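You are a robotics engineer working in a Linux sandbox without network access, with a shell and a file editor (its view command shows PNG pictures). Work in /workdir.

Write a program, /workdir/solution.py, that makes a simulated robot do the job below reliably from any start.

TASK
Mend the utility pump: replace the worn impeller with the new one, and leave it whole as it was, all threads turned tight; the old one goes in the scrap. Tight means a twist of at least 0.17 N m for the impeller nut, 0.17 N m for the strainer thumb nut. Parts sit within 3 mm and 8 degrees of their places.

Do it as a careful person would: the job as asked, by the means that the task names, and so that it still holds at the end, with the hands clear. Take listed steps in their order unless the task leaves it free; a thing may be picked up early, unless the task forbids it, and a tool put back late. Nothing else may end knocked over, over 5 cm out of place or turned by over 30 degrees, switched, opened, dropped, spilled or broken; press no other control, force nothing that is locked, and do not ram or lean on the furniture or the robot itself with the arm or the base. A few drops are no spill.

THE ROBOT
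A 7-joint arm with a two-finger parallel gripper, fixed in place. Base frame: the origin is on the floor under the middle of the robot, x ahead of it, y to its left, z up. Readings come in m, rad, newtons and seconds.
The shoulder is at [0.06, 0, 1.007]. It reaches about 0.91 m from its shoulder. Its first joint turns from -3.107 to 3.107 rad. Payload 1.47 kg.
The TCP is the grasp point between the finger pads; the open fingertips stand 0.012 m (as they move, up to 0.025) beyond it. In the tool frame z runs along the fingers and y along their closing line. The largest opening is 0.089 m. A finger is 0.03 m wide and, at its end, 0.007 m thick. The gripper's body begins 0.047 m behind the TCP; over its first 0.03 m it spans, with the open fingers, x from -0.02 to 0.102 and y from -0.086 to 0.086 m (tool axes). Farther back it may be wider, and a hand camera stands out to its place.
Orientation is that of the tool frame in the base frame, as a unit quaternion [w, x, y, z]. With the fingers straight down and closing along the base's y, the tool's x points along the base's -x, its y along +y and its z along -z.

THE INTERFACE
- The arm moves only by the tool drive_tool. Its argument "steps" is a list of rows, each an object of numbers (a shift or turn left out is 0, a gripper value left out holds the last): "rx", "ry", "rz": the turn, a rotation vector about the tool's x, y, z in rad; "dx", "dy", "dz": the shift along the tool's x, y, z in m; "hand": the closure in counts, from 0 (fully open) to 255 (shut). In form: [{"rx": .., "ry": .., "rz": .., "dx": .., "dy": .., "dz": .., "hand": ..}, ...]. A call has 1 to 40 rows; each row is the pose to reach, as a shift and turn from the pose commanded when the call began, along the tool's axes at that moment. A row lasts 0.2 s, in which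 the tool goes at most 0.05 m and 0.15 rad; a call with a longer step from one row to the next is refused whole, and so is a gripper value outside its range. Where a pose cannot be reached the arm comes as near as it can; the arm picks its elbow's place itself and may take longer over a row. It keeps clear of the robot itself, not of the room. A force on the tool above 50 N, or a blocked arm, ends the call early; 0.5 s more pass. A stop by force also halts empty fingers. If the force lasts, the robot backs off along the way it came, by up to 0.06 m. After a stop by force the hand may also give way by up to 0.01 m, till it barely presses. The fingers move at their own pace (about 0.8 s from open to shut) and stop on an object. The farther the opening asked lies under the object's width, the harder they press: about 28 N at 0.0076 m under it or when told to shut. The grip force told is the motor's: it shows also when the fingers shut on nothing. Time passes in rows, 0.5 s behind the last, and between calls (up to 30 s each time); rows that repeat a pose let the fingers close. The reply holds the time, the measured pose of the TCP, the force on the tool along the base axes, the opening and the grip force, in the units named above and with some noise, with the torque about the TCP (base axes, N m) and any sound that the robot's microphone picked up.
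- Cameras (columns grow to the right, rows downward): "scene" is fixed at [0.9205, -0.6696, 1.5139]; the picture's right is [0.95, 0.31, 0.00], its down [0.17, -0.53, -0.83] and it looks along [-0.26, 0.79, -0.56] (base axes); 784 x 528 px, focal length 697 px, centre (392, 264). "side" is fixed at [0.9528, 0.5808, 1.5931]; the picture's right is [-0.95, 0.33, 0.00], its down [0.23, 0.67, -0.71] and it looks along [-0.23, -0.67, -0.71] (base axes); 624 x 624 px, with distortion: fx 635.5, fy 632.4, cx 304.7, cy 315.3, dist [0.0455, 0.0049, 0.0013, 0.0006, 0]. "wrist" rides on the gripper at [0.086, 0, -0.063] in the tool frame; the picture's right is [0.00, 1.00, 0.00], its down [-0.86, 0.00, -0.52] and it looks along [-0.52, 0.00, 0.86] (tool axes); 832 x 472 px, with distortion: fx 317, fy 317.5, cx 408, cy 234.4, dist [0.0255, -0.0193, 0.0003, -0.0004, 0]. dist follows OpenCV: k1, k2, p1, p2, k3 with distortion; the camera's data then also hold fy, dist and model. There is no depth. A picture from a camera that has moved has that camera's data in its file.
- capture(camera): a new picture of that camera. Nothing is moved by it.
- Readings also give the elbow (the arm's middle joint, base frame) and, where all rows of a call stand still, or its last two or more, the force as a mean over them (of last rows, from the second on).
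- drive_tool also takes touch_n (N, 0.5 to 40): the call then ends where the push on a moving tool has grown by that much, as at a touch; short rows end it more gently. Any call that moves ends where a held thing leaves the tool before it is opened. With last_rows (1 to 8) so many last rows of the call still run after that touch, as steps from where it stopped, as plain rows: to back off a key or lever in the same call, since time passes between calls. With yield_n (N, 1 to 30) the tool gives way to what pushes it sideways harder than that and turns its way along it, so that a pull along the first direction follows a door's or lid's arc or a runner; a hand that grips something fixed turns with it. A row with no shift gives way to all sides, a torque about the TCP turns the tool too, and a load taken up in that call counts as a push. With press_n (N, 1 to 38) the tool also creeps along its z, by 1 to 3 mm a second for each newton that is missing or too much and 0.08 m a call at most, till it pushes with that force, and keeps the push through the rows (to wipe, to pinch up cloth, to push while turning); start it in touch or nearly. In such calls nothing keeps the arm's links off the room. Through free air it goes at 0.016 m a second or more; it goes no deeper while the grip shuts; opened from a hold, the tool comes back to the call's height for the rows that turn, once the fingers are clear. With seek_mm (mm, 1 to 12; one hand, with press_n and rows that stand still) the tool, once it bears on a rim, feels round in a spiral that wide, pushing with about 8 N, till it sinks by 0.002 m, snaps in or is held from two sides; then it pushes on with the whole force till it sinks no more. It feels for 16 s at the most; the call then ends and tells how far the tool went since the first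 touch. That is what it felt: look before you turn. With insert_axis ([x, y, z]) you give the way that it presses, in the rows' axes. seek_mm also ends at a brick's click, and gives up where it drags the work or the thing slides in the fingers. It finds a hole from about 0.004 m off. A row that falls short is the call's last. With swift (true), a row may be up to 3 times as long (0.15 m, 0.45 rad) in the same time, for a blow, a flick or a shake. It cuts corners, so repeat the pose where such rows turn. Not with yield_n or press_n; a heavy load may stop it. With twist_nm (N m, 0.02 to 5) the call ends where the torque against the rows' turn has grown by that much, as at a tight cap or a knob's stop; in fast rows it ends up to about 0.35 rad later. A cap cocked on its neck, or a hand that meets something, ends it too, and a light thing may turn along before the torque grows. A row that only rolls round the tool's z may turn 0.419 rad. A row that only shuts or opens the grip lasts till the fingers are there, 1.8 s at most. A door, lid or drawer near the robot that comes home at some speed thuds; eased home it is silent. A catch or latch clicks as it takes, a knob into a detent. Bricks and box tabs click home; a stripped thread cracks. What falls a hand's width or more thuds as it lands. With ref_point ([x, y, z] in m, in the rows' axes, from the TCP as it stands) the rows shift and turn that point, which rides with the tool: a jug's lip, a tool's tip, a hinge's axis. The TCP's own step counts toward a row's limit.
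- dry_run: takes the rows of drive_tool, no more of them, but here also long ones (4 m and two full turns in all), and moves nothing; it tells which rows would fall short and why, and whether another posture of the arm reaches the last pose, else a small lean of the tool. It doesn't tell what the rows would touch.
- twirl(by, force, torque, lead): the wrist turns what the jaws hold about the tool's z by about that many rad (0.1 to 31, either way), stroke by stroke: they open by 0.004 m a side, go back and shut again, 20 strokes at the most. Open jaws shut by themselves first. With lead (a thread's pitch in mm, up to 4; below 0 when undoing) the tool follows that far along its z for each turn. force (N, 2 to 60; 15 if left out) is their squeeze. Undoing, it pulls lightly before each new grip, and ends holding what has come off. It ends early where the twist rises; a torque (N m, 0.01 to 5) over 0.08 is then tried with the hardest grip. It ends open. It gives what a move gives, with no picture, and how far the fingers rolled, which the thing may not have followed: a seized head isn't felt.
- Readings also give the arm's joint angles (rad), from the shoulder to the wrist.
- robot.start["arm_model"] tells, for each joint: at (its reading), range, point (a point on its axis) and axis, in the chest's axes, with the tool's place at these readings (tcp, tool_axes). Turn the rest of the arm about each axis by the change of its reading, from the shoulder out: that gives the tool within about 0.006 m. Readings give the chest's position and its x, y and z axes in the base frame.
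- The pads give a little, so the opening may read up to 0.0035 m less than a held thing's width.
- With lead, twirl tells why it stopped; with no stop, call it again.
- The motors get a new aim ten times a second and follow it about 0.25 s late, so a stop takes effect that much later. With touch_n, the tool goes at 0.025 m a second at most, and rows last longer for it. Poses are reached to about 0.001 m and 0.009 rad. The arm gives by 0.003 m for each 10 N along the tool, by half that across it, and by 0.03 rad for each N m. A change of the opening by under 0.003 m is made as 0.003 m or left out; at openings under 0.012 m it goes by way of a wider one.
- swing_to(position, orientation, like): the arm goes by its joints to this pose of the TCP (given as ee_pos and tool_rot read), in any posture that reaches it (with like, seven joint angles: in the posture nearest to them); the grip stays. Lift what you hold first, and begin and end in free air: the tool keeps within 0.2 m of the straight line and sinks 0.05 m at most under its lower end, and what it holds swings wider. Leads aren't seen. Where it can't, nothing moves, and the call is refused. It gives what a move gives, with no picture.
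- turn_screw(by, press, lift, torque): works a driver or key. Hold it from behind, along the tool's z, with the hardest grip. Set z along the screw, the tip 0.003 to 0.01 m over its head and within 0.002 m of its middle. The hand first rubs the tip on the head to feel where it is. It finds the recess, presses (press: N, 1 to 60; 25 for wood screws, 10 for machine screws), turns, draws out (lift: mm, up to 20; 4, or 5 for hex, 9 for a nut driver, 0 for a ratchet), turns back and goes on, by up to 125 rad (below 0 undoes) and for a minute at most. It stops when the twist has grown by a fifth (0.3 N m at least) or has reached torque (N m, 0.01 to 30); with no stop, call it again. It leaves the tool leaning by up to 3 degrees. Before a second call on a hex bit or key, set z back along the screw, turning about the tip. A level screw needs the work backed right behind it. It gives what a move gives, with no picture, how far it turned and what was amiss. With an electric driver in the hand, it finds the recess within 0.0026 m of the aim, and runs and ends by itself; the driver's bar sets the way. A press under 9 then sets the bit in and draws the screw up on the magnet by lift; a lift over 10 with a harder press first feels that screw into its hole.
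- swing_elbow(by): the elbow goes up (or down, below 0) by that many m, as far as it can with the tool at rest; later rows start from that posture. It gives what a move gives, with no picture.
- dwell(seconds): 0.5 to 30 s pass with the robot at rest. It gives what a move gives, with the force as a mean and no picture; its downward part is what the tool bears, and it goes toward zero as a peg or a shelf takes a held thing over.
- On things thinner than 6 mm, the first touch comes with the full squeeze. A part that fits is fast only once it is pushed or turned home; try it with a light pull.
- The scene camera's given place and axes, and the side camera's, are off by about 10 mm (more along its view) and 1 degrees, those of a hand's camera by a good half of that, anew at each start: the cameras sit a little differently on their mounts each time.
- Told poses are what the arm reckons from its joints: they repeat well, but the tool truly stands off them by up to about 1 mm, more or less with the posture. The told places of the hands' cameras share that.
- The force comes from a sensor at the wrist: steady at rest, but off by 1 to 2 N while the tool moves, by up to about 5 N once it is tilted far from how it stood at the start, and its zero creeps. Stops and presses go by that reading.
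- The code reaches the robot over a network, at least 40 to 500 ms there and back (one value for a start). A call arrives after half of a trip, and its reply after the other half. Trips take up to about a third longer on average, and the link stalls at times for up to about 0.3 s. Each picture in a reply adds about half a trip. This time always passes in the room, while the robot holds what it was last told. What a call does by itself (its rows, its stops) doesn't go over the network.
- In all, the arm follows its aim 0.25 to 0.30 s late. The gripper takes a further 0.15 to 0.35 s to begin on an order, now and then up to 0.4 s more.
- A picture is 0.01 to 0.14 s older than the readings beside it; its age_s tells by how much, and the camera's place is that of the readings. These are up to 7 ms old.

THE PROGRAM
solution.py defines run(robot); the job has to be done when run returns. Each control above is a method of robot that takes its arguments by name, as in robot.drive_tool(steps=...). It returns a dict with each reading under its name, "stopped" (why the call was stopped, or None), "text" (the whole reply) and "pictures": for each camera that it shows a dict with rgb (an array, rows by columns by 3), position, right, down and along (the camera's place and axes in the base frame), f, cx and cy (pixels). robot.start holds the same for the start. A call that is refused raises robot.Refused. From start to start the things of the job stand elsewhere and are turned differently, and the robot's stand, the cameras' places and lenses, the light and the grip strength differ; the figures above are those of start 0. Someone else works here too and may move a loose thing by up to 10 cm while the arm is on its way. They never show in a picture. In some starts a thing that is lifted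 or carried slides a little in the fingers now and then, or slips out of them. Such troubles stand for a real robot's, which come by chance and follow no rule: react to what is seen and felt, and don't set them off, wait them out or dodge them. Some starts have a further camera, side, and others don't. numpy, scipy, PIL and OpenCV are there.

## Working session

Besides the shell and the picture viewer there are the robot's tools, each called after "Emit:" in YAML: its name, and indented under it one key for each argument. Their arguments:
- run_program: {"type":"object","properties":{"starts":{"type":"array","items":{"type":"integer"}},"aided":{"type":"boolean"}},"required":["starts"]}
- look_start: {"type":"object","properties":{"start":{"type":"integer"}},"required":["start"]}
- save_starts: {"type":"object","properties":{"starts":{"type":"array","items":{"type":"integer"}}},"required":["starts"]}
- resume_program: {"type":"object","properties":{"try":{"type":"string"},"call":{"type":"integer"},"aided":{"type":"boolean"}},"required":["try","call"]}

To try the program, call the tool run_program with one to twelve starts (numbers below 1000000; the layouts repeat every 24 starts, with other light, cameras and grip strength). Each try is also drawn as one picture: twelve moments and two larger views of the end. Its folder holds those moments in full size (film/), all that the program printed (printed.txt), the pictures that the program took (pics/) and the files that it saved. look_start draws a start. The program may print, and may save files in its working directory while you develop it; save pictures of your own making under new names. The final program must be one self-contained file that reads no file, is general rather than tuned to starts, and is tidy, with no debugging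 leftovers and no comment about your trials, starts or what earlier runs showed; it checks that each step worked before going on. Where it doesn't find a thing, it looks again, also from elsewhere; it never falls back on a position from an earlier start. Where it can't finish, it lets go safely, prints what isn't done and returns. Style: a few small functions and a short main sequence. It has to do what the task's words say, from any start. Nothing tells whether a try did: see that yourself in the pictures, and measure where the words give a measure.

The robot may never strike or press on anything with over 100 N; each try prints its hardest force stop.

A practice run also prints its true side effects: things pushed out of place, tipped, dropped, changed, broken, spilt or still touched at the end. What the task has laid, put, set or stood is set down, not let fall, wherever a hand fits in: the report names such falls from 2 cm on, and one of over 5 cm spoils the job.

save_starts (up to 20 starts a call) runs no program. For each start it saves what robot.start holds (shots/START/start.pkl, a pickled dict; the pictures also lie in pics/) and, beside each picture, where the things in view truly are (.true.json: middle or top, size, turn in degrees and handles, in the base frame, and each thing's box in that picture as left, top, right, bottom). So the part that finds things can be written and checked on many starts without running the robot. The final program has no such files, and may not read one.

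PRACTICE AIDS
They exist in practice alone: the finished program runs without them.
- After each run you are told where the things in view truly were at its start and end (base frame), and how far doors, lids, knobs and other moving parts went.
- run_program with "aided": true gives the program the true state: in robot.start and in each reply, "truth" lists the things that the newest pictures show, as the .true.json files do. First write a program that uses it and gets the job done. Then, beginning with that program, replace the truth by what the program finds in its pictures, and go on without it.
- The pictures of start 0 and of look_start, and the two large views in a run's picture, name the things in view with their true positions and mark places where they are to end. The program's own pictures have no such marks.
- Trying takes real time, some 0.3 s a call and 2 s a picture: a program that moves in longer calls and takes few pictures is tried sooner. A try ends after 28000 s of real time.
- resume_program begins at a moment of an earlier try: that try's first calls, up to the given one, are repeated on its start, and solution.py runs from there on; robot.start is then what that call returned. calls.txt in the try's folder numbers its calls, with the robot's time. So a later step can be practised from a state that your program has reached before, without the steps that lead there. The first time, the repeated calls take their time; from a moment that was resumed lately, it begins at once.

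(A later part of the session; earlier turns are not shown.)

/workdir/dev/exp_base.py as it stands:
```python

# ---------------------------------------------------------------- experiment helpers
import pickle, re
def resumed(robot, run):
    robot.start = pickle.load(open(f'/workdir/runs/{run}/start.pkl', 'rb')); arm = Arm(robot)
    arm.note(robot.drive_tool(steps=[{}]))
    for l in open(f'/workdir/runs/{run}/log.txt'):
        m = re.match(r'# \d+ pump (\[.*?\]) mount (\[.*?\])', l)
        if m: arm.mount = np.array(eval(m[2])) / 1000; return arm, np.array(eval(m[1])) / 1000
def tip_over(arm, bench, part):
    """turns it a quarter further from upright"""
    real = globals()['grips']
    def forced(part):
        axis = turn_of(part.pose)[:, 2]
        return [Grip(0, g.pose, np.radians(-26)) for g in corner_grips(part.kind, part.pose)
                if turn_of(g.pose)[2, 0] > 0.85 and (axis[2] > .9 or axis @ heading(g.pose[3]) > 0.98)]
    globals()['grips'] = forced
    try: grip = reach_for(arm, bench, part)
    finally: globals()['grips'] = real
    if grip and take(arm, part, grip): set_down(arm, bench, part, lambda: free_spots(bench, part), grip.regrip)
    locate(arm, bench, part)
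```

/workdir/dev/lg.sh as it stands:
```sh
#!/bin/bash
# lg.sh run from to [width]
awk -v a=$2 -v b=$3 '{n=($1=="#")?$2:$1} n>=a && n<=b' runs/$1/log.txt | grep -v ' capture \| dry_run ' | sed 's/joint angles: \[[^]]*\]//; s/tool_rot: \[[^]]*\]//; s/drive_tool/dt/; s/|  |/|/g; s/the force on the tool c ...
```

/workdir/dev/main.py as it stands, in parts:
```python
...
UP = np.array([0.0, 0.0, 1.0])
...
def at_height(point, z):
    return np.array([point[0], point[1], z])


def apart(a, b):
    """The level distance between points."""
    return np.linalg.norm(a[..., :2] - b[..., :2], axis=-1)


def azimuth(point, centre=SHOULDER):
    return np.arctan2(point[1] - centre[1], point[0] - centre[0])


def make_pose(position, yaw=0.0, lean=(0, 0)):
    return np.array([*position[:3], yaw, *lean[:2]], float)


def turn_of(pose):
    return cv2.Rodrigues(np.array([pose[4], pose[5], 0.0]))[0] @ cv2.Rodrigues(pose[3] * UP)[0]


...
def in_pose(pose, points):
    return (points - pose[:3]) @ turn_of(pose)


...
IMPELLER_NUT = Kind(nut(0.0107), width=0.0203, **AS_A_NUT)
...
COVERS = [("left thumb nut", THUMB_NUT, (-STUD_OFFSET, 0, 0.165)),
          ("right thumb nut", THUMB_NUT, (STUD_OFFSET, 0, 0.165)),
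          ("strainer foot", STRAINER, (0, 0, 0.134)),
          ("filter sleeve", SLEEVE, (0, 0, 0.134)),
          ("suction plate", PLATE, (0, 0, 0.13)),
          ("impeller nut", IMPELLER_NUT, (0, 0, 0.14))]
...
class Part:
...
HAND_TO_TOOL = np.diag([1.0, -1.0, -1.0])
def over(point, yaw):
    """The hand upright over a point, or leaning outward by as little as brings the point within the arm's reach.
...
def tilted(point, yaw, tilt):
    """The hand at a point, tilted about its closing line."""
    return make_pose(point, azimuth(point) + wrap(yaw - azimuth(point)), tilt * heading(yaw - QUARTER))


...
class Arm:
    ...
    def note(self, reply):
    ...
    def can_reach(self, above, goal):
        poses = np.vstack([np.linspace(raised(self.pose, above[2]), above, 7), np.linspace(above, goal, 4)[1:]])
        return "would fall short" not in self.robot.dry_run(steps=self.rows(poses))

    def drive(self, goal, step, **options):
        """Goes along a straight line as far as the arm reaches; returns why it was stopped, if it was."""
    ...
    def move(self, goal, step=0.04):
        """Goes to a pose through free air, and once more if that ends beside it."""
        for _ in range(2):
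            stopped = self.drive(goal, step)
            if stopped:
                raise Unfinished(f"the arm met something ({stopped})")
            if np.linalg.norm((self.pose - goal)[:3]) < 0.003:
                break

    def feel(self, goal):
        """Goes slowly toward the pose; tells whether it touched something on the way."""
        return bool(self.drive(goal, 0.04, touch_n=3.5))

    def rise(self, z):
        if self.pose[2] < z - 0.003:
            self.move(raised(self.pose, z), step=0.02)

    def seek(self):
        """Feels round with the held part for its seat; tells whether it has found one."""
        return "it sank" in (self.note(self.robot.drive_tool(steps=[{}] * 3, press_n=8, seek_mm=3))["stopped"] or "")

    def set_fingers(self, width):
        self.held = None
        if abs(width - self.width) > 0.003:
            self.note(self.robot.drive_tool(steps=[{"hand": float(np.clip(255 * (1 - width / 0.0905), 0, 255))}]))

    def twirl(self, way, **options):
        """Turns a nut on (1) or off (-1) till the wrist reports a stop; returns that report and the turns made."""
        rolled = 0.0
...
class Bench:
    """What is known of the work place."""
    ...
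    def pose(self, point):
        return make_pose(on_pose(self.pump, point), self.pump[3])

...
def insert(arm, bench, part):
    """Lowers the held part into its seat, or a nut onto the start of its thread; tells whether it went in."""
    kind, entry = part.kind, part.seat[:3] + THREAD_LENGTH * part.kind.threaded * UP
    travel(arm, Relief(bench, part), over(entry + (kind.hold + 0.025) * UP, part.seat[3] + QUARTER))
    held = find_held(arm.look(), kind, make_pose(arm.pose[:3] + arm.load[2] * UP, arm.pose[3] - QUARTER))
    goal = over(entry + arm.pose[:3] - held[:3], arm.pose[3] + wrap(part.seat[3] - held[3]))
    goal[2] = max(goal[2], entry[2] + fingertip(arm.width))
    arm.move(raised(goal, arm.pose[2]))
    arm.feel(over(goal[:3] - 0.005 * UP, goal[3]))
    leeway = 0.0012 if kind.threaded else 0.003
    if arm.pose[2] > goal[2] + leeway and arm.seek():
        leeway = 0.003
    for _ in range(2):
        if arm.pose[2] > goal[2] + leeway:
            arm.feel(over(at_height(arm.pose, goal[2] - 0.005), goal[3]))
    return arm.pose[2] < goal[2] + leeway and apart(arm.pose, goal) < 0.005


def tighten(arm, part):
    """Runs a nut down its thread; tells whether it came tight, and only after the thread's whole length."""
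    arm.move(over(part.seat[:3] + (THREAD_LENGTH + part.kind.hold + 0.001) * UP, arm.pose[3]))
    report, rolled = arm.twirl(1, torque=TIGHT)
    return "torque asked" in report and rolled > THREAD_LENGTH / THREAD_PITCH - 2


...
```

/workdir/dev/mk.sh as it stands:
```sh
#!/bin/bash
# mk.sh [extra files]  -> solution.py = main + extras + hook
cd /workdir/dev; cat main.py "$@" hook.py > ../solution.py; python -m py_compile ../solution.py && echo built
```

```bash
cd /workdir; cat > dev/exp3.py <<'E'

def show(tag, rep=None):
    r = SPY.capture(camera='wrist')
    for t in r.get('truth') or []:
        if t['name'] == 'impeller nut': print(tag, SPY.n, np.round(np.array(t['centre']) * 1000, 1), t.get('tilt'), t.get('yaw'), 'hand', SPY.last['ee_pos'], SPY.last['wrist_force'], SPY.last['grip_width'], 't', SPY.last['t'], rep and rep['stopped'])
def st(arm):
    show('turn', arm.note(arm.robot.drive_tool(steps=[{}, {}, {'rz': .4}, {'rz': .8}, {'rz': .8}], press_n=4)))
    show('pull', arm.note(arm.robot.drive_tool(steps=[{'dz': -0.006}] * 2)))
def run(robot):
    arm, pump = resumed(robot, '037_start70')
    show('held')
    st(arm)
    show('seek', arm.note(robot.drive_tool(steps=[{}] * 3, press_n=8, seek_mm=3)))
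    st(arm)
    robot.dwell(seconds=5)
    show('dwell')
    arm.set_fingers(IMPELLER_NUT.opening)
    show('open')
    arm.rise(1.0)
    print(np.degrees(arm.pose[3]), SPY.last['joint angles'])
    arm.move(over(arm.pose[:3], azimuth(arm.pose) + 2.8))
    print(np.degrees(arm.pose[3]), SPY.last['joint angles'])
    for dy in (3.0, 3.3, 4.5, 5.5):
        for tilt in (0, 0.5):
            goal = tilted(arm.pose[:3], arm.pose[3] - dy, tilt)
            poses = np.linspace(arm.pose, goal, 7)
            turns = Rotation.from_matrix([turn_of(arm.pose).T @ turn_of(pose) for pose in poses]).as_rotvec()
            out = []
            for fix in (0, 1):
                if fix:
                    long_way = turns[:, 2] * (poses[:, 3] - arm.pose[3]) < -1
                    turns[long_way] *= 1 - 2 * np.pi / np.linalg.norm(turns[long_way], axis=1, keepdims=True)
                steps = np.hstack([in_pose(arm.pose, poses[:, :3]) @ HAND_TO_TOOL, turns @ HAND_TO_TOOL])
                rows = [dict(zip(("dx", "dy", "dz", "rx", "ry", "rz"), step.tolist())) for step in steps]
                try: out.append(robot.dry_run(steps=rows)['text'][:90])
                except robot.Refused as e: out.append('REFUSED ' + str(e)[:90])
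            print(dy, tilt, out)
E
cd dev; ./mk.sh exp_base.py exp3.py; grep -n 'impeller nut\]' ../runs/017_start46/log.txt | grep 'insert\|tighten' | sed 's/tool_rot: \[[^]]*\]//; s/joint angles: \[[^]]*\]//; s/torque: \[[^]]*\]//' | cut -c1-330 | head; grep -l 'left the tool' ../runs/*/log.txt | wc -l; grep -h 'left the tool' ../runs/*/log.txt | sed 's/[^[]*\[\([^]]*\)\].*/\1/' | sort | uniq -c
```

```text
built
220:186 drive_tool [impeller nut] drive<move<rise<travel<insert  :: t: 896.2 | ee_pos: [0.4842, 0.3145, 0.9784] |  | force: [0.0, -0.6, -0.3] |  | grip_width: 0.02 | grip_force: 28.0 | 
221:187 drive_tool [impeller nut] drive<move<travel<insert<fit  :: t: 897.5 | ee_pos: [0.5246, 0.3531, 0.9773] |  | force: [-0.1, -0.5, 0.0] |  | grip_width: 0.02 | grip_force: 28.5 | 
222:188 capture [impeller nut] look<insert<fit<handle {'camera': 'wrist'} :: 
224:189 drive_tool [impeller nut] drive<move<insert<fit<handle  :: t: 898.9 | ee_pos: [0.5248, 0.3545, 0.9778] |  | force: [-0.3, -0.5, 0.0] |  | grip_width: 0.02 | grip_force: 27.5 | 
225:190 drive_tool [impeller nut] drive<feel<insert<fit<handle {'touch_n': 3.5} :: t: 902.5 | ee_pos: [0.5253, 0.3544, 0.9147] |  | force: [-0.6, -0.8, 0.2] |  | grip_width: 0.02 | grip_force: 27.4 |  | stopped in row 2: the force on the tool changed by as much as was asked
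227:192 drive_tool [impeller nut] drive<move<tighten<fit<handle  :: t: 905.0 | ee_pos: [0.5238, 0.3535, 0.913] |  | force: [0.1, -0.6, 0.0] |  | grip_width: 0.0372 | grip_force: 0.1 | 
228:193 twirl [impeller nut] twirl<tighten<fit<handle {'by': 31, 'lead': 1.0, 'force': 30, 'torque': 0.25} :: t: 946.5 | ee_pos: [0.5236, 0.3534, 0.9116] |  | force: [0.2, -0.4, 0.3] |  | grip_width: 0.0112 | grip_force: 0.1 |  | fingers rolled: 3.491 | strokes: 5 | stopped: it turns too hard, or the strokes slip, at about 0.14 
21
      1 filter sleeve
      6 impeller nut
      1 inlet filter sleeve
      2 left thumb nut
      1 new impeller
      5 right thumb nut
      5 strainer foot
      4 suction plate
      3 worn impeller
```

Emit:
resume_program:
  try: "037_start70"
  call: 202
  aided: true

```text
start 70: the program ran to its end; ended at 1064 s after 36 calls; force stops 0; side effects: none; picture: runs/040_start70/film.png
truly, at the start (base frame, m): new impeller middle [0.486, 0.211, 0.753], turned -120.0 degrees; suction plate middle [0.523, 0.354, 0.881], turned -45.0 degrees; strainer foot middle [0.523, 0.354, 0.897], turned -45.0 degrees; strainer thumb nut middle [0.484, 0.393, 0.912], turned -45.0 degrees; strainer thumb nut middle [0.563, 0.314, 0.912], turned -45.0 degrees; scrap top [0.728, 0.177, 0.744], turned -45.0 degrees
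truly, at the end (base frame, m): new impeller middle [0.523, 0.354, 0.867], turned -164.0 degrees; suction plate middle [0.559, 0.092, 0.751], turned -45.0 degrees; inlet filter sleeve middle [0.432, 0.484, 0.752], turned -15.0 degrees; strainer foot middle [0.287, 0.432, 0.763], turned -45.0 degrees; impeller nut middle [0.523, 0.354, 0.893], turned -135.0 degrees; strainer thumb nut middle [0.614, 0.212, 0.747], turned -45.0 degrees; strainer thumb nut middle [0.562, 0.21, 0.747], turned 75.0 degrees; worn impeller middle [0.729, 0.177, 0.757], turned 90.0 degrees; scrap top [0.728, 0.177, 0.744], turned -45.0 degrees; scrap tray middle [0.728, 0.177, 0.752], turned -45.0 degrees; pump leaflet middle [0.863, 0.352, 0.873], turned -34.0 degrees
held 2 [524. 354. 895.] 0 -45.0 hand [0.5236, 0.3539, 0.9152] [-0.5, 0.8, 0.3] 0.0204 t 1003.4 None
turn 4 [523. 354. 893.] 0 -91.0 hand [0.5228, 0.3541, 0.9124] [-4.2, -0.3, 3.1] 0.0204 t 1006.4 None
pull 6 [523. 354. 893.] 0 -91.0 hand [0.5228, 0.3541, 0.9125] [1.2, 4.7, -7.0] 0.0204 t 1008.6 None
seek 8 [523. 354. 893.] 0 -89.0 hand [0.5224, 0.3542, 0.9113] [6.6, 1.8, 7.5] 0.0204 t 1027.3 None
turn 10 [523. 354. 893.] 0 -135.0 hand [0.5225, 0.3546, 0.9111] [8.4, 3.9, 2.4] 0.0204 t 1030.2 None
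pull 12 [523. 354. 893.] 0 -135.0 hand [0.5225, 0.3546, 0.9111] [11.4, 6.2, -4.6] 0.0204 t 1032.4 None
dwell 14 [523. 354. 893.] 0 -134.0 hand [0.5225, 0.3546, 0.9111] [11.8, 6.2, -4.8] 0.0204 t 1039.3 None
open 16 [523. 354. 893.] 0 -135.0 hand [0.5226, 0.3547, 0.9112] [0.0, 0.7, 0.4] 0.0372 t 1042.3 None
-45.02822529763502 [0.583, 0.374, 0.099, 1.461, -0.058, 1.307, 1.475]
198.05839769344007 [0.122, 0.457, 0.695, 1.447, -0.293, 1.342, -2.623]
3.0 0 ['every row is in reach', 'every row is in reach']
3.0 0.5 ['every row is in reach', 'every row is in reach']
3.3 0 ['would fall short: row 7 (row 7: joint 7 at its end (1 is at the shoulder); short by 0.0 m ', 'every row is in reach']
3.3 0.5 ['would fall short: row 7 (row 7: joint 7 at its end (1 is at the shoulder); short by 0.0 m ', 'every row is in reach']
4.5 0 ['would fall short: row 6, 7 (row 6: joint 7 at its end (1 is at the shoulder); short by 0.0', 'every row is in reach']
4.5 0.5 ['would fall short: row 6, 7 (row 6: joint 7 at its end (1 is at the shoulder); short by 0.0', 'every row is in reach']
5.5 0 ['would fall short: row 5, 6, 7 (row 5: joint 7 at its end (1 is at the shoulder); short by ', 'every row is in reach']
5.5 0.5 ['would fall short: row 5, 6, 7 (row 5: joint 7 at its end (1 is at the shoulder); short by ', 'would fall short: row 6, 7 (row 6: the arm is stretched; short by 0.002 m and 0.052 rad; n']
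7 seek 
real 75 s, cpu 1 s
```

```bash
cd /workdir; grep 'left the tool' runs/*/log.txt | sed 's/runs\///; s/\/log.txt:/ /; s/drive_tool//; s/ :: t: [0-9.]* | ee_pos://; s/| tool_rot.*//' | cut -c1-140; ls -d runs/*/ | wc -l; for r in runs/*; do [ -f $r/log.txt ] && grep -q 'calibrate' $r/log.txt && echo $r; done | wc -l
```

```text
011_start16 88  [inlet filter sleeve] move<lower<put  [0.0198, 0.645, 0.8646] 
012_start1 70  [strainer foot] drive<move<set_down<park  [0.5689, -0.0055, 0.8524] 
013_start27 111  [impeller nut] drive<move<set_down<park<handle  [0.4179, 0.3844, 0.9674] 
013_start28 169  [impeller nut] drive<move<rise<lift<handle  [0.2195, 0.3624, 0.9152] 
013_start29 280  [right thumb nut] drive<move<insert<fit<handle  [0.5962, 0.2724, 0.9673] 
013_start34 254  [right thumb nut] drive<move<rise<lift<handle  [0.3118, 0.3114, 0.8854] 
013_start38 42  [left thumb nut] drive<move<set_down<park<handle  [0.3411, 0.2337, 0.9682] 
013_start38 55  [left thumb nut] drive<move<rise<lift<handle  [0.3491, 0.2481, 0.8437] 
013_start38 118  [strainer foot] drive<move<set_down<park<handle  [0.3088, 0.5135, 0.9997] 
013_start38 172  [impeller nut] drive<move<rise<lift<handle  [0.4887, 0.3894, 0.9684] 
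013_start38 195  [worn impeller] drive<move<rise<lift<handle  [0.4892, 0.3892, 0.984] 
013_start41 110  [impeller nut] drive<move<set_down<park<handle  [0.4057, -0.0537, 0.9661] 
017_start28 143  [worn impeller] drive<move<search<locate_tray<set_down  [0.7384, 0.1638, 1.001] 
017_start32 225  [suction plate] drive<move<rise<travel<insert  [0.3391, 0.5545, 0.8583] 
017_start32 239  [suction plate] drive<move<travel<insert<fit  [0.3433, 0.5449, 0.9778] 
017_start34 111  [filter sleeve] drive<move<travel<set_down<park  [0.661, 0.14, 0.9779] 
017_start35 86  [strainer foot] drive<move<rise<travel<set_down  [0.4877, 0.3896, 0.9913] 
017_start36 82  [strainer foot] drive<move<rise<travel<set_down  [0.558, 0.2471, 0.9901] 
017_start42 206  [suction plate] drive<move<rise<travel<insert  [-0.0526, 0.5884, 0.8617] 
026_start27 18  [impeller nut] set_fingers<take<handle  [0.5876, 0.3735, 0.9012] 
033_start27 31  [worn impeller] drive<move<rise<tip_out<handle  [0.6021, 0.1818, 0.8147] 
035_start46 246  [impeller nut] drive<move<set_down<park<handle  [0.3592, 0.3443, 0.8207] 
036_start50 69  [right thumb nut] drive<feel<set_down<park<handle {'touch_n': 3.5} [0.4835, 0.0254, 0.7894] 
036_start50 218  [suction plate] drive<move<rise<travel<insert  [0.5687, 0.1013, 0.8485] 
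037_start60 264  [right thumb nut] drive<move<rise<travel<insert  [0.4378, 0.343, 0.8892] 
037_start62 277  [strainer foot] drive<move<rise<travel<insert  [0.2487, 0.4702, 0.9634] 
037_start68 162  [new impeller] drive<move<rise<travel<insert  [0.4726, 0.1021, 0.8678] 
037_start68 298  [right thumb nut] drive<move<rise<travel<insert  [0.3691, 0.4033, 0.9212] 
85
49
```

```bash
cd /workdir/dev; python - <<'E'
s=open('main.py').read()
def rep(a,b):
    global s
    assert s.count(a)==1,(s.count(a),a)
    s=s.replace(a,b)
rep('''for pose in poses]).as_rotvec()
''','''for pose in poses]).as_rotvec()
        long_way = turns[:, 2] * (poses[:, 3] - self.pose[3]) < -1      # rolls of more than half a turn
        turns[long_way] *= 1 - 2 * np.pi / np.linalg.norm(turns[long_way], axis=1, keepdims=True)
''')
rep('''        return "would fall short" not in self.robot.dry_run(steps=self.rows(poses))
''','''        try:
            return "would fall short" not in self.robot.dry_run(steps=self.rows(poses))["text"]
        except self.robot.Refused:
            return False
''') if 0 else None
import re
print(re.findall(r'.*dry_run.*',s))
rep('''    def seek(self):
        """Feels round with the held part for its seat; tells whether it has found one."""
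        return "it sank" in (self.note(self.robot.drive_tool(steps=[{}] * 3, press_n=8, seek_mm=3))["stopped"] or "")
''','''    def seek(self):
        """Feels round with the held part for its seat."""
        self.note(self.robot.drive_tool(steps=[{}] * 3, press_n=8, seek_mm=3))

    def start_thread(self):
        """Presses the held nut on, gives it a first turn and pulls lightly; tells whether a thread holds it."""
        self.note(self.robot.drive_tool(steps=[{"rz": turn} for turn in (0, 0, 0.4, 0.8, 0.8)], press_n=4))
        pressed = self.pose[2]
        self.note(self.robot.drive_tool(steps=[{"dz": -0.006}] * 2))
        return self.pose[2] < pressed + 0.0012
''')
rep('''    leeway = 0.0012 if kind.threaded else 0.003
    if arm.pose[2] > goal[2] + leeway and arm.seek():
        leeway = 0.003
    for _ in range(2):
        if arm.pose[2] > goal[2] + leeway:
            arm.feel(over(at_height(arm.pose, goal[2] - 0.005), goal[3]))
    return arm.pose[2] < goal[2] + leeway and apart(arm.pose, goal) < 0.005
''','''    for _ in range(2):
        if arm.pose[2] > goal[2] + (0.0012 if kind.threaded else 0.003):
            arm.seek()
        if arm.pose[2] > goal[2] + 0.003:
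            arm.feel(over(at_height(arm.pose, goal[2] - 0.005), goal[3]))
        home = arm.pose[2] < goal[2] + 0.003 and apart(arm.pose, goal) < 0.005
        if home and (not kind.threaded or arm.start_thread()):
            return True
    return False
''')
open('main.py','w').write(s)
E
grep -n 'dry_run' main.py hook.py; sed -n 1,3p ../runs/037_start62/log.txt | cut -c1-100
```

```text
['        return "would fall short" not in self.robot.dry_run(steps=self.rows(poses))']
main.py:613:        return "would fall short" not in self.robot.dry_run(steps=self.rows(poses))
hook.py:31:                if word in txt and name not in ('capture', 'dry_run'): _NOTES.append('%d %s: %s %s' % (s.n, word, part, who[2:4])); break
1 capture [] spot_pump {'camera': 'scene'} :: 
2 capture [] spot_pump {'camera': 'side'} :: 
3 swing_to [] swing<spot_pump {'position': [0.5, 0.38, 1.1099999999999999]} :: t: 4.1 | ee_pos: [0.5
```

```bash
cd /workdir/dev; python - <<'E'
s=open('main.py').read()
a='''        return "would fall short" not in self.robot.dry_run(steps=self.rows(poses))
'''
b='''        with suppress(self.robot.Refused):
            return "would fall short" not in self.robot.dry_run(steps=self.rows(poses))
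        return False
'''
assert a in s
open('main.py','w').write(s.replace(a,b))
E
cat > exp3.py <<'E'

def show(tag, rep=None):
    r = SPY.capture(camera='wrist')
    for t in r.get('truth') or []:
        if t['name'] == 'impeller nut': print(tag, SPY.n, np.round(np.array(t['centre']) * 1000, 1), t.get('tilt'), t.get('yaw'), 'hand', SPY.last['ee_pos'], SPY.last['wrist_force'], SPY.last['grip_width'], 't', SPY.last['t'], rep)
def run(robot):
    arm, pump = resumed(robot, '037_start70')
    start = arm.pose.copy()
    arm.move(start + make_pose((0.003, 0, 0.003)))
    arm.feel(start + make_pose((0.003, 0, -0.005)))
    show('beside')
    show('loose?', arm.start_thread())
    arm.seek(); show('seek')
    show('holds?', arm.start_thread())
    arm.set_fingers(IMPELLER_NUT.opening)
    show('open')
    part = Part('impeller nut', IMPELLER_NUT, Bench(pump).pose(COVERS[-1][2]), None)
    show('tight', tighten(arm, part))
E
./mk.sh exp_base.py exp3.py
```

```text
built
```

Emit:
resume_program:
  try: "037_start70"
  call: 202
  aided: true

```text
start 70: the program ran to its end; ended at 1194 s after 20 calls; force stops 0; side effects: none; picture: runs/041_start70/film.png
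truly, at the start (base frame, m): new impeller middle [0.486, 0.211, 0.753], turned -120.0 degrees; suction plate middle [0.523, 0.354, 0.881], turned -45.0 degrees; strainer foot middle [0.523, 0.354, 0.897], turned -45.0 degrees; strainer thumb nut middle [0.484, 0.393, 0.912], turned -45.0 degrees; strainer thumb nut middle [0.563, 0.314, 0.912], turned -45.0 degrees; scrap top [0.728, 0.177, 0.744], turned -45.0 degrees
truly, at the end (base frame, m): new impeller middle [0.523, 0.354, 0.867], turned -164.0 degrees; suction plate middle [0.559, 0.092, 0.751], turned -45.0 degrees; inlet filter sleeve middle [0.432, 0.484, 0.752], turned -15.0 degrees; strainer foot middle [0.287, 0.432, 0.763], turned -45.0 degrees; impeller nut middle [0.523, 0.354, 0.887], turned -92.0 degrees; strainer thumb nut middle [0.614, 0.212, 0.747], turned -45.0 degrees; strainer thumb nut middle [0.562, 0.21, 0.747], turned 75.0 degrees; worn impeller middle [0.729, 0.177, 0.757], turned 90.0 degrees; scrap top [0.728, 0.177, 0.744], turned -45.0 degrees; scrap tray middle [0.728, 0.177, 0.752], turned -45.0 degrees; pump leaflet middle [0.863, 0.352, 0.873], turned -34.0 degrees
beside 4 [528. 354. 897.] 0 -45.0 hand [0.5272, 0.3539, 0.9167] [-0.2, 1.0, 0.9] 0.0204 t 1006.3 None
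loose? 7 [528. 353. 900.] 0 -91.0 hand [0.5267, 0.3536, 0.9197] [0.0, 0.7, 0.2] 0.0204 t 1010.6 False
seek 9 [523. 354. 893.] 0 -91.0 hand [0.5226, 0.3542, 0.912] [-0.2, 0.4, 1.7] 0.0204 t 1020.6 None
holds? 12 [523. 354. 893.] 0 -137.0 hand [0.5227, 0.3544, 0.9118] [1.5, 2.3, -7.0] 0.0204 t 1025.0 True
open 14 [523. 354. 893.] 0 -137.0 hand [0.5229, 0.3545, 0.9122] [-0.2, 0.9, 0.5] 0.0372 t 1028.6 None
tight 20 [523. 354. 887.] 0 -92.0 hand [0.5228, 0.354, 0.9056] [-0.4, 0.9, 0.6] 0.0313 t 1193.2 True
8 seek 
real 220 s, cpu 1 s
```

```bash
cd /workdir; dev/lg.sh 041_start70 0 40 260
```

```text
1 dt [] resumed  :: t: 1003.4 | [0.5236, 0.3539, 0.9152] | force: [-0.5, 0.8, 0.3] |  width: 0.0204 | force: 27.9 | 
2 dt [] move  :: t: 1004.7 | [0.5268, 0.3531, 0.9176] | force: [-0.4, 0.8, 0.3] |  width: 0.0204 | force: 28.0 | 
3 dt [] feel  :: t: 1006.3 | [0.5272, 0.3539, 0.9167] | force: [-0.2, 1.0, 0.9] |  width: 0.0204 | force: 28.0 | stopped in row 1: touch
5 dt [] start_thread {'press_n': 4} :: t: 1009.1 | [0.5273, 0.3538, 0.9167] | force: [0.7, 0.7, 3.7] |  width: 0.0204 | force: 28.2 | 
6 dt [] start_thread  :: t: 1010.6 | [0.5267, 0.3536, 0.9197] | force: [0.0, 0.7, 0.2] |  width: 0.0204 | force: 27.9 | 
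8 dt [] seek {'press_n': 8, 'seek_mm': 3} :: t: 1020.6 | [0.5226, 0.3542, 0.912] | force: [-0.2, 0.4, 1.7] |  width: 0.0204 | force: 28.1 | the tool went since the first touch: [-0.0046, 0.0, -0.0047] | stopped in row 3: it sank and bears again, or is held fro
10 dt [] start_thread {'press_n': 4} :: t: 1023.5 | [0.5227, 0.3544, 0.9118] | force: [-1.4, -0.2, 4.1] |  width: 0.0204 | force: 27.8 | 
11 dt [] start_thread  :: t: 1025.0 | [0.5227, 0.3544, 0.9118] | force: [1.5, 2.3, -7.0] |  width: 0.0204 | force: 27.5 | 
13 dt [] set_fingers  :: t: 1028.6 | [0.5229, 0.3545, 0.9122] | force: [-0.2, 0.9, 0.5] |  width: 0.0372 | force: 0.0 | 
15 dt [impeller nut] move<tighten  :: t: 1030.7 | [0.5232, 0.3537, 0.9169] | force: [-0.3, 0.7, 0.7] |  width: 0.0372 | force: 0.1 | 
16 dt [impeller nut] move<tighten  :: t: 1031.9 | [0.5236, 0.3537, 0.9126] | force: [-0.1, 0.9, 0.5] |  width: 0.0372 | force: 0.0 | 
17 twirl [impeller nut] twirl<tighten {'by': 31, 'lead': 1.0, 'force': 30, 'torque': 0.25} :: t: 1095.3 | [0.5228, 0.3541, 0.909] | force: [-0.1, 0.8, 0.2] |  width: 0.0313 | force: 0.2 | fingers rolled: 17.104 | strokes: 6
18 twirl [impeller nut] twirl<tighten {'by': 31, 'lead': 1.0, 'force': 30, 'torque': 0.25} :: t: 1156.6 | [0.5228, 0.3541, 0.9066] | force: [-0.2, 1.0, 0.2] |  width: 0.0313 | force: 0.1 | fingers rolled: 15.708 | strokes: 6
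19 twirl [impeller nut] twirl<tighten {'by': 31, 'lead': 1.0, 'force': 30, 'torque': 0.25} :: t: 1193.2 | [0.5228, 0.354, 0.9056] | force: [-0.4, 0.9, 0.6] |  width: 0.0313 | force: 0.1 | fingers rolled: 3.84 | strokes: 4 | stopped: the twist at the wrist rose
```

```bash
cd /workdir/dev; python - <<'E'
s=open('main.py').read()
a='''        pressed = self.pose[2]
        self.note(self.robot.drive_tool(steps=[{"dz": -0.006}] * 2))
        return self.pose[2] < pressed + 0.0012
'''
b='''        return bool(self.drive(self.pose + make_pose(0.008 * UP), 0.001, touch_n=8))
'''
assert a in s
open('main.py','w').write(s.replace(a,b))
E
./mk.sh exp_base.py exp3.py
```

```text
built
```

Emit:
resume_program:
  try: "037_start70"
  call: 202
  aided: true

```text
start 70: the program ran to its end; ended at 1196 s after 19 calls; force stops 0; side effects: none; picture: runs/042_start70/film.png
truly, at the start (base frame, m): new impeller middle [0.486, 0.211, 0.753], turned -120.0 degrees; suction plate middle [0.523, 0.354, 0.881], turned -45.0 degrees; strainer foot middle [0.523, 0.354, 0.897], turned -45.0 degrees; strainer thumb nut middle [0.484, 0.393, 0.912], turned -45.0 degrees; strainer thumb nut middle [0.563, 0.314, 0.912], turned -45.0 degrees; scrap top [0.728, 0.177, 0.744], turned -45.0 degrees
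truly, at the end (base frame, m): new impeller middle [0.523, 0.354, 0.867], turned -164.0 degrees; suction plate middle [0.559, 0.092, 0.751], turned -45.0 degrees; inlet filter sleeve middle [0.432, 0.484, 0.752], turned -15.0 degrees; strainer foot middle [0.287, 0.432, 0.763], turned -45.0 degrees; impeller nut middle [0.523, 0.354, 0.887], turned -91.0 degrees; strainer thumb nut middle [0.614, 0.212, 0.747], turned -45.0 degrees; strainer thumb nut middle [0.562, 0.21, 0.747], turned 75.0 degrees; worn impeller middle [0.729, 0.177, 0.757], turned 90.0 degrees; scrap top [0.728, 0.177, 0.744], turned -45.0 degrees; scrap tray middle [0.728, 0.177, 0.752], turned -45.0 degrees; pump leaflet middle [0.863, 0.352, 0.873], turned -34.0 degrees
beside 4 [528. 354. 897.] 0 -45.0 hand [0.5272, 0.3539, 0.9167] [-0.2, 1.0, 0.9] 0.0204 t 1006.3 None
loose? 7 [527. 353. 903.] 4 -91.0 hand [0.5266, 0.3536, 0.9217] [-0.1, 0.8, 0.2] 0.0201 t 1012.0 False
seek 9 [523. 354. 893.] 0 -91.0 hand [0.5225, 0.3541, 0.9109] [0.5, 0.7, 0.9] 0.0204 t 1021.6 None
holds? 12 [523. 354. 893.] 0 -136.0 hand [0.5227, 0.3544, 0.9108] [-0.2, 0.6, -0.7] 0.0204 t 1027.4 True
open 14 [523. 354. 893.] 0 -136.0 hand [0.5228, 0.3545, 0.9108] [0.0, 0.9, 0.6] 0.0372 t 1030.0 None
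tight 19 [523. 354. 887.] 0 -91.0 hand [0.5238, 0.3544, 0.9055] [-0.3, 1.0, 0.3] 0.0313 t 1194.8 True
8 seek 
real 251 s, cpu 1 s
```

```bash
cd /workdir; dev/lg.sh 042_start70 0 40 260
```

```text
1 dt [] resumed  :: t: 1003.4 | [0.5236, 0.3539, 0.9152] | force: [-0.5, 0.8, 0.3] |  width: 0.0204 | force: 27.9 | 
2 dt [] move  :: t: 1004.7 | [0.5268, 0.3531, 0.9176] | force: [-0.4, 0.8, 0.3] |  width: 0.0204 | force: 28.0 | 
3 dt [] feel  :: t: 1006.3 | [0.5272, 0.3539, 0.9167] | force: [-0.2, 1.0, 0.9] |  width: 0.0204 | force: 28.0 | stopped in row 1: touch
5 dt [] start_thread {'press_n': 4} :: t: 1009.2 | [0.5271, 0.3538, 0.9154] | force: [1.0, 0.9, 3.9] |  width: 0.0201 | force: 27.9 | 
6 dt [] start_thread {'touch_n': 8} :: t: 1012.0 | [0.5266, 0.3536, 0.9217] | force: [-0.1, 0.8, 0.2] |  width: 0.0201 | force: 27.7 | 
8 dt [] seek {'press_n': 8, 'seek_mm': 3} :: t: 1021.6 | [0.5225, 0.3541, 0.9109] | force: [0.5, 0.7, 0.9] |  width: 0.0204 | force: 27.8 | the tool went since the first touch: [-0.0048, -0.0003, -0.0042] | stopped in row 3: it sank and bears again, or is held
10 dt [] start_thread {'press_n': 4} :: t: 1024.6 | [0.5227, 0.3544, 0.9108] | force: [-0.5, 0.5, 2.1] |  width: 0.0204 | force: 28.0 | 
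11 dt [] start_thread {'touch_n': 8} :: t: 1027.4 | [0.5227, 0.3544, 0.9108] | force: [-0.2, 0.6, -0.7] |  width: 0.0204 | force: 27.7 | stopped in row 9: touch
13 dt [] set_fingers  :: t: 1030.0 | [0.5228, 0.3545, 0.9108] | force: [0.0, 0.9, 0.6] |  width: 0.0372 | force: 0.1 | 
15 dt [impeller nut] move<tighten  :: t: 1032.1 | [0.5235, 0.3537, 0.9133] | force: [-0.1, 0.7, 0.3] |  width: 0.0372 | force: 0.0 | 
16 twirl [impeller nut] twirl<tighten {'by': 31, 'lead': 1.0, 'force': 30, 'torque': 0.25} :: t: 1095.6 | [0.5235, 0.3541, 0.9099] | force: [-0.3, 1.2, 0.4] |  width: 0.0316 | force: 0.0 | fingers rolled: 17.104 | strokes: 6
17 twirl [impeller nut] twirl<tighten {'by': 31, 'lead': 1.0, 'force': 30, 'torque': 0.25} :: t: 1157.8 | [0.5236, 0.3545, 0.9065] | force: [-0.2, 1.0, 0.3] |  width: 0.0313 | force: 0.0 | fingers rolled: 15.708 | strokes: 6
18 twirl [impeller nut] twirl<tighten {'by': 31, 'lead': 1.0, 'force': 30, 'torque': 0.25} :: t: 1194.8 | [0.5238, 0.3544, 0.9055] | force: [-0.3, 1.0, 0.3] |  width: 0.0313 | force: 0.0 | fingers rolled: 3.84 | strokes: 4 | stopped: the twist at the wrist ros
```

```bash
cd /workdir/dev; sed -i 's/make_pose(0.008 \* UP), 0.001, touch_n=8))/make_pose(0.014 * UP), 0.001, touch_n=7))/' main.py; grep -n 'touch_n=7' main.py; awk 'length>120' main.py; ./mk.sh
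```

```text
650:        return bool(self.drive(self.pose + make_pose(0.014 * UP), 0.001, touch_n=7))
built
```

Emit:
run_program:
  starts: [72,73,74,75,76,77,78,79,80,81,86,94]

```text
start 72: the program ran to its end; ended at 1533 s after 313 calls; force stops 0; side effects: none; picture: runs/043_start72/film.png
truly, at the start (base frame, m): new impeller middle [0.567, 0.088, 0.753], turned 137.0 degrees; suction plate middle [0.629, 0.247, 0.881], turned -45.0 degrees; strainer foot middle [0.629, 0.247, 0.897], turned -45.0 degrees; strainer thumb nut middle [0.59, 0.287, 0.912], turned -45.0 degrees; strainer thumb nut middle [0.669, 0.208, 0.912], turned -45.0 degrees; scrap top [0.759, 0.129, 0.744], turned 149.0 degrees
truly, at the end (base frame, m): new impeller middle [0.629, 0.247, 0.867], turned 46.0 degrees; suction plate middle [0.63, 0.248, 0.881], turned -45.0 degrees; strainer foot middle [0.63, 0.248, 0.897], turned -45.0 degrees; strainer thumb nut middle [0.59, 0.287, 0.912], turned -66.0 degrees; strainer thumb nut middle [0.669, 0.208, 0.912], turned -61.0 degrees; worn impeller middle [0.758, 0.13, 0.757], turned 15.0 degrees; scrap top [0.759, 0.129, 0.744], turned 149.0 degrees; scrap tray middle [0.759, 0.129, 0.752], turned 149.0 degrees
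The pump is mended and the worn impeller is in the scrap tray.
43 inspect new impeller 0.73; 300 seek left thumb nut
real 1948 s, cpu 28 s

start 73: the program ran to its end; ended at 1548 s after 335 calls; force stops 0; side effects: none; picture: runs/043_start73/film.png
truly, at the start (base frame, m): new impeller middle [0.391, -0.257, 0.753], turned -114.0 degrees; suction plate middle [0.52, -0.22, 0.881], turned -90.0 degrees; strainer foot middle [0.52, -0.22, 0.897], turned -90.0 degrees; strainer thumb nut middle [0.52, -0.164, 0.912], turned -90.0 degrees; strainer thumb nut middle [0.52, -0.276, 0.912], turned -90.0 degrees; scrap top [0.54, -0.49, 0.744], turned -90.0 degrees
truly, at the end (base frame, m): new impeller middle [0.519, -0.22, 0.867], turned 30.0 degrees; suction plate middle [0.519, -0.22, 0.881], turned -90.0 degrees; strainer foot middle [0.52, -0.22, 0.897], turned -90.0 degrees; strainer thumb nut middle [0.52, -0.164, 0.912], turned -115.0 degrees; strainer thumb nut middle [0.52, -0.276, 0.912], turned -106.0 degrees; worn impeller middle [0.54, -0.49, 0.757], turned 45.0 degrees; scrap top [0.54, -0.49, 0.744], turned -90.0 degrees; scrap tray middle [0.54, -0.49, 0.752], turned -90.0 degrees
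The pump is mended and the worn impeller is in the scrap tray.
43 inspect new impeller 0.77; 160 reach_for FALSE new impeller; 175 inspect new impeller 0.74
real 2030 s, cpu 33 s

start 74: the program ran to its end; ended at 1516 s after 329 calls; force stops 0; side effects: none; picture: runs/043_start74/film.png
truly, at the start (base frame, m): new impeller middle [0.325, -0.353, 0.753], turned 128.0 degrees; suction plate middle [0.47, -0.12, 0.881], turned -90.0 degrees; strainer foot middle [0.47, -0.12, 0.897], turned -90.0 degrees; strainer thumb nut middle [0.47, -0.064, 0.912], turned -90.0 degrees; strainer thumb nut middle [0.47, -0.176, 0.912], turned -90.0 degrees; scrap top [0.478, -0.287, 0.744], turned -21.0 degrees
truly, at the end (base frame, m): new impeller middle [0.471, -0.12, 0.867], turned 150.0 degrees; suction plate middle [0.471, -0.12, 0.881], turned -90.0 degrees; strainer foot middle [0.471, -0.12, 0.897], turned -90.0 degrees; strainer thumb nut middle [0.47, -0.064, 0.912], turned -110.0 degrees; strainer thumb nut middle [0.47, -0.176, 0.912], turned -114.0 degrees; worn impeller middle [0.479, -0.287, 0.757], turned -150.0 degrees; scrap top [0.478, -0.287, 0.744], turned -21.0 degrees; scrap tray middle [0.478, -0.287, 0.752], turned -21.0 degrees
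The pump is mended and the worn impeller is in the scrap tray.
41 inspect new impeller 0.68; 182 seek impeller nut; 219 reach_for FALSE filter sleeve; 233 inspect filter sleeve 0.79; 288 seek right thumb nut; 316 seek left thumb nut
real 1940 s, cpu 33 s

start 75: the program ran to its end; ended at 1569 s after 348 calls; force stops 0; side effects: none; picture: runs/043_start75/film.png
truly, at the start (base frame, m): new impeller middle [0.457, 0.277, 0.753], turned 26.0 degrees; suction plate middle [0.559, 0.389, 0.881], turned -45.0 degrees; strainer foot middle [0.559, 0.389, 0.897], turned -45.0 degrees; strainer thumb nut middle [0.519, 0.429, 0.912], turned -45.0 degrees; strainer thumb nut middle [0.598, 0.349, 0.912], turned -45.0 degrees; scrap top [0.624, 0.173, 0.744], turned -109.0 degrees
truly, at the end (base frame, m): new impeller middle [0.558, 0.389, 0.867], turned 76.0 degrees; suction plate middle [0.559, 0.389, 0.881], turned -45.0 degrees; strainer foot middle [0.559, 0.39, 0.897], turned -45.0 degrees; strainer thumb nut middle [0.519, 0.429, 0.912], turned -66.0 degrees; strainer thumb nut middle [0.598, 0.349, 0.912], turned -62.0 degrees; worn impeller middle [0.625, 0.173, 0.757], turned -45.0 degrees; scrap top [0.624, 0.173, 0.744], turned -109.0 degrees; pump leaflet middle [0.817, 0.414, 0.873], turned -50.0 degrees; scrap tray middle [0.624, 0.173, 0.752], turned -109.0 degrees
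The pump is mended and the worn impeller is in the scrap tray.
43 inspect new impeller 0.76; 207 left the tool: suction plate ['rise', 'travel']; 240 left the tool: filter sleeve ['rise', 'travel']; 253 inspect filter sleeve 0.79; 335 seek left thumb nut
real 2010 s, cpu 35 s

start 76: the program ran to its end; ended at 1531 s after 319 calls; force stops 0; side effects: none; picture: runs/043_start76/film.png
truly, at the start (base frame, m): new impeller middle [0.551, 0.103, 0.753], turned -36.0 degrees; suction plate middle [0.559, 0.318, 0.881], turned -45.0 degrees; strainer foot middle [0.559, 0.318, 0.897], turned -45.0 degrees; strainer thumb nut middle [0.519, 0.358, 0.912], turned -45.0 degrees; strainer thumb nut middle [0.598, 0.279, 0.912], turned -45.0 degrees; scrap top [0.764, 0.141, 0.744], turned -45.0 degrees
truly, at the end (base frame, m): new impeller middle [0.559, 0.318, 0.867], turned -45.0 degrees; suction plate middle [0.559, 0.318, 0.881], turned -45.0 degrees; strainer foot middle [0.56, 0.319, 0.897], turned -45.0 degrees; strainer thumb nut middle [0.519, 0.358, 0.912], turned -82.0 degrees; strainer thumb nut middle [0.598, 0.279, 0.912], turned -99.0 degrees; worn impeller middle [0.763, 0.14, 0.757], turned 75.0 degrees; scrap top [0.764, 0.141, 0.744], turned -45.0 degrees; scrap tray middle [0.764, 0.141, 0.752], turned -45.0 degrees
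The pump is mended and the worn impeller is in the scrap tray.
43 inspect new impeller 0.62; 279 seek right thumb nut; 306 seek left thumb nut
real 1974 s, cpu 29 s

start 77: the program ran to its end; ended at 1575 s after 321 calls; force stops 0; side effects: none; picture: runs/043_start77/film.png
truly, at the start (base frame, m): new impeller middle [0.566, 0.195, 0.753], turned -120.0 degrees; suction plate middle [0.594, 0.354, 0.881], turned -45.0 degrees; strainer foot middle [0.594, 0.354, 0.897], turned -45.0 degrees; strainer thumb nut middle [0.554, 0.393, 0.912], turned -45.0 degrees; strainer thumb nut middle [0.634, 0.314, 0.912], turned -45.0 degrees; scrap top [0.655, 0.054, 0.744], turned 80.0 degrees
truly, at the end (base frame, m): new impeller middle [0.594, 0.353, 0.867], turned -90.0 degrees; suction plate middle [0.595, 0.353, 0.881], turned -45.0 degrees; strainer foot middle [0.594, 0.354, 0.897], turned -45.0 degrees; strainer thumb nut middle [0.554, 0.393, 0.912], turned -67.0 degrees; strainer thumb nut middle [0.634, 0.314, 0.912], turned -67.0 degrees; worn impeller middle [0.656, 0.056, 0.757], turned -45.0 degrees; scrap top [0.655, 0.054, 0.744], turned 80.0 degrees; pump leaflet middle [0.939, 0.359, 0.873], turned -35.0 degrees
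The pump is mended and the worn impeller is in the scrap tray.
43 inspect new impeller 0.73; 139 left the tool: worn impeller ['rise', 'search']; 175 seek new impeller; 195 seek impeller nut; 282 seek right thumb nut
real 2086 s, cpu 29 s

start 78: the program ran to its end; ended at 1519 s after 311 calls; force stops 0; side effects: none; picture: runs/043_start78/film.png
truly, at the start (base frame, m): new impeller middle [0.293, -0.237, 0.753], turned 35.0 degrees; suction plate middle [0.47, -0.12, 0.881], turned -90.0 degrees; strainer foot middle [0.47, -0.12, 0.897], turned -90.0 degrees; strainer thumb nut middle [0.47, -0.064, 0.912], turned -90.0 degrees; strainer thumb nut middle [0.47, -0.176, 0.912], turned -90.0 degrees; scrap top [0.486, -0.277, 0.744], turned -1.0 degrees
truly, at the end (base frame, m): new impeller middle [0.471, -0.12, 0.867], turned 30.0 degrees; suction plate middle [0.47, -0.12, 0.881], turned -90.0 degrees; strainer foot middle [0.47, -0.119, 0.897], turned -90.0 degrees; strainer thumb nut middle [0.47, -0.064, 0.912], turned -108.0 degrees; strainer thumb nut middle [0.47, -0.176, 0.912], turned -112.0 degrees; worn impeller middle [0.486, -0.276, 0.757], turned 150.0 degrees; scrap top [0.486, -0.277, 0.744], turned -1.0 degrees; scrap tray middle [0.486, -0.277, 0.752], turned -1.0 degrees
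The pump is mended and the worn impeller is in the scrap tray.
43 inspect new impeller 0.65; 272 seek right thumb nut
real 1939 s, cpu 28 s

start 79: the program ran to its end; ended at 1550 s after 312 calls; force stops 0; side effects: none; picture: runs/043_start79/film.png
truly, at the start (base frame, m): new impeller middle [0.497, -0.198, 0.753], turned 154.0 degrees; suction plate middle [0.52, -0.07, 0.881], turned -90.0 degrees; strainer foot middle [0.52, -0.07, 0.897], turned -90.0 degrees; strainer thumb nut middle [0.52, -0.014, 0.912], turned -90.0 degrees; strainer thumb nut middle [0.52, -0.126, 0.912], turned -90.0 degrees; scrap top [0.54, -0.34, 0.744], turned -90.0 degrees
truly, at the end (base frame, m): new impeller middle [0.521, -0.07, 0.867], turned -150.0 degrees; suction plate middle [0.521, -0.07, 0.881], turned -90.0 degrees; strainer foot middle [0.521, -0.069, 0.897], turned -90.0 degrees; strainer thumb nut middle [0.52, -0.014, 0.912], turned -111.0 degrees; strainer thumb nut middle [0.52, -0.126, 0.912], turned -112.0 degrees; worn impeller middle [0.541, -0.339, 0.757], turned 45.0 degrees; scrap top [0.54, -0.34, 0.744], turned -90.0 degrees; scrap tray middle [0.54, -0.34, 0.752], turned -90.0 degrees
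The pump is mended and the worn impeller is in the scrap tray.
42 inspect new impeller 0.71; 299 seek left thumb nut
real 1953 s, cpu 28 s

start 80: the program ran to its end; ended at 2110 s after 608 calls; force stops 0; side effects: none; picture: runs/043_start80/film.png
truly, at the start (base frame, m): new impeller middle [0.53, 0.042, 0.753], turned 43.0 degrees; suction plate middle [0.453, 0.354, 0.881], turned -45.0 degrees; strainer foot middle [0.453, 0.354, 0.897], turned -45.0 degrees; strainer thumb nut middle [0.413, 0.393, 0.912], turned -45.0 degrees; strainer thumb nut middle [0.492, 0.314, 0.912], turned -45.0 degrees; scrap top [0.658, 0.177, 0.744], turned -45.0 degrees
truly, at the end (base frame, m): new impeller middle [0.453, 0.354, 0.867], turned 14.0 degrees; suction plate middle [0.452, 0.355, 0.881], turned -45.0 degrees; strainer foot middle [0.453, 0.353, 0.897], turned -45.0 degrees; strainer thumb nut middle [0.413, 0.393, 0.912], turned 127.0 degrees; strainer thumb nut middle [0.492, 0.314, 0.912], turned -86.0 degrees; worn impeller middle [0.658, 0.178, 0.757], turned 90.0 degrees; scrap top [0.658, 0.177, 0.744], turned -45.0 degrees; scrap tray middle [0.658, 0.177, 0.752], turned -45.0 degrees
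The pump is mended and the worn impeller is in the scrap tray.
45 inspect new impeller 0.14; 59 inspect new impeller 0.69; 180 left the tool: new impeller ['rise', 'travel']; 194 inspect new impeller 0.65; 202 reach_for FALSE new impeller; 214 inspect new impeller 0.66; 358 left the tool: left thumb nut ['travel', 'insert']; 372 inspect left thumb nut 0.48; 379 inspect left thumb nut 0.28; 385 inspect left thumb nut 0.34; 424 inspect left thumb nut 0.26; 431 inspect left thumb nut 0.25; 437 inspect left thumb nut 0.23; 443 inspect left thumb nut 0.22; 453 inspect left thumb nut 0.29; 460 inspect left thumb nut 0.31; 466 inspect left thumb nut 0.25; 474 inspect left thumb nut 0.19; 481 inspect left thumb nut 0.27; 488 inspect left thumb nut 0.25; 497 ins
real 2747 s, cpu 155 s

start 81: the program ran to its end; ended at 1633 s after 324 calls; force stops 0; side effects: none; picture: runs/043_start81/film.png
truly, at the start (base frame, m): new impeller middle [0.352, 0.174, 0.753], turned 25.0 degrees; suction plate middle [0.488, 0.318, 0.881], turned -45.0 degrees; strainer foot middle [0.488, 0.318, 0.897], turned -45.0 degrees; strainer thumb nut middle [0.448, 0.358, 0.912], turned -45.0 degrees; strainer thumb nut middle [0.528, 0.279, 0.912], turned -45.0 degrees; scrap top [0.693, 0.141, 0.744], turned -45.0 degrees
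truly, at the end (base frame, m): new impeller middle [0.488, 0.319, 0.867], turned 15.0 degrees; suction plate middle [0.488, 0.319, 0.881], turned -45.0 degrees; strainer foot middle [0.488, 0.318, 0.897], turned -45.0 degrees; strainer thumb nut middle [0.448, 0.358, 0.912], turned -68.0 degrees; strainer thumb nut middle [0.528, 0.279, 0.912], turned -65.0 degrees; worn impeller middle [0.693, 0.143, 0.757], turned 90.0 degrees; scrap top [0.693, 0.141, 0.744], turned -45.0 degrees; pump leaflet middle [0.809, 0.379, 0.873], turned -55.0 degrees; scrap tray middle [0.693, 0.141, 0.752], turned -45.0 degrees
The pump is mended and the worn impeller is in the scrap tray.
43 inspect new impeller 0.08; 54 inspect new impeller 0.74
real 2041 s, cpu 33 s

start 86: the program ran to its end; ended at 1659 s after 365 calls; force stops 0; side effects: none; picture: runs/043_start86/film.png
truly, at the start (base frame, m): new impeller middle [0.695, 0.074, 0.753], turned -41.0 degrees; suction plate middle [0.488, 0.389, 0.881], turned -45.0 degrees; strainer foot middle [0.488, 0.389, 0.897], turned -45.0 degrees; strainer thumb nut middle [0.448, 0.429, 0.912], turned -45.0 degrees; strainer thumb nut middle [0.528, 0.349, 0.912], turned -45.0 degrees; scrap top [0.593, 0.243, 0.744], turned 40.0 degrees
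truly, at the end (base frame, m): new impeller middle [0.489, 0.389, 0.867], turned -44.0 degrees; suction plate middle [0.489, 0.389, 0.881], turned -45.0 degrees; strainer foot middle [0.488, 0.389, 0.897], turned -46.0 degrees; strainer thumb nut middle [0.448, 0.429, 0.912], turned 106.0 degrees; strainer thumb nut middle [0.528, 0.349, 0.912], turned -93.0 degrees; worn impeller middle [0.594, 0.242, 0.757], turned -45.0 degrees; scrap top [0.593, 0.243, 0.744], turned 40.0 degrees; scrap tray middle [0.593, 0.243, 0.752], turned 40.0 degrees
The pump is mended and the worn impeller is in the scrap tray.
43 inspect new impeller 0.13; 68 inspect new impeller 0.67; 96 left the tool: right thumb nut ['travel', 'set_down']; 111 inspect right thumb nut 0.59; 352 seek left thumb nut
real 2126 s, cpu 43 s

start 94: the program ran to its end; ended at 1688 s after 346 calls; force stops 0; side effects: none; picture: runs/043_start94/film.png
truly, at the start (base frame, m): new impeller middle [0.486, 0.211, 0.753], turned -120.0 degrees; suction plate middle [0.523, 0.354, 0.881], turned -45.0 degrees; strainer foot middle [0.523, 0.354, 0.897], turned -45.0 degrees; strainer thumb nut middle [0.484, 0.393, 0.912], turned -45.0 degrees; strainer thumb nut middle [0.563, 0.314, 0.912], turned -45.0 degrees; scrap top [0.728, 0.177, 0.744], turned -45.0 degrees
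truly, at the end (base frame, m): new impeller middle [0.524, 0.354, 0.867], turned 15.0 degrees; suction plate middle [0.523, 0.354, 0.881], turned -45.0 degrees; strainer foot middle [0.525, 0.354, 0.897], turned -45.0 degrees; strainer thumb nut middle [0.484, 0.393, 0.912], turned -75.0 degrees; strainer thumb nut middle [0.563, 0.314, 0.912], turned -88.0 degrees; worn impeller middle [0.729, 0.177, 0.757], turned 75.0 degrees; scrap top [0.728, 0.177, 0.744], turned -45.0 degrees; pump leaflet middle [0.863, 0.352, 0.873], turned -34.0 degrees; scrap tray middle [0.728, 0.177, 0.752], turned -45.0 degrees
The pump is mended and the worn impeller is in the scrap tray.
43 inspect new impeller 0.72; 165 left the tool: new impeller ['rise', 'travel']; 240 reach_for FALSE filter sleeve; 253 inspect filter sleeve 0.81
real 2153 s, cpu 35 s
```

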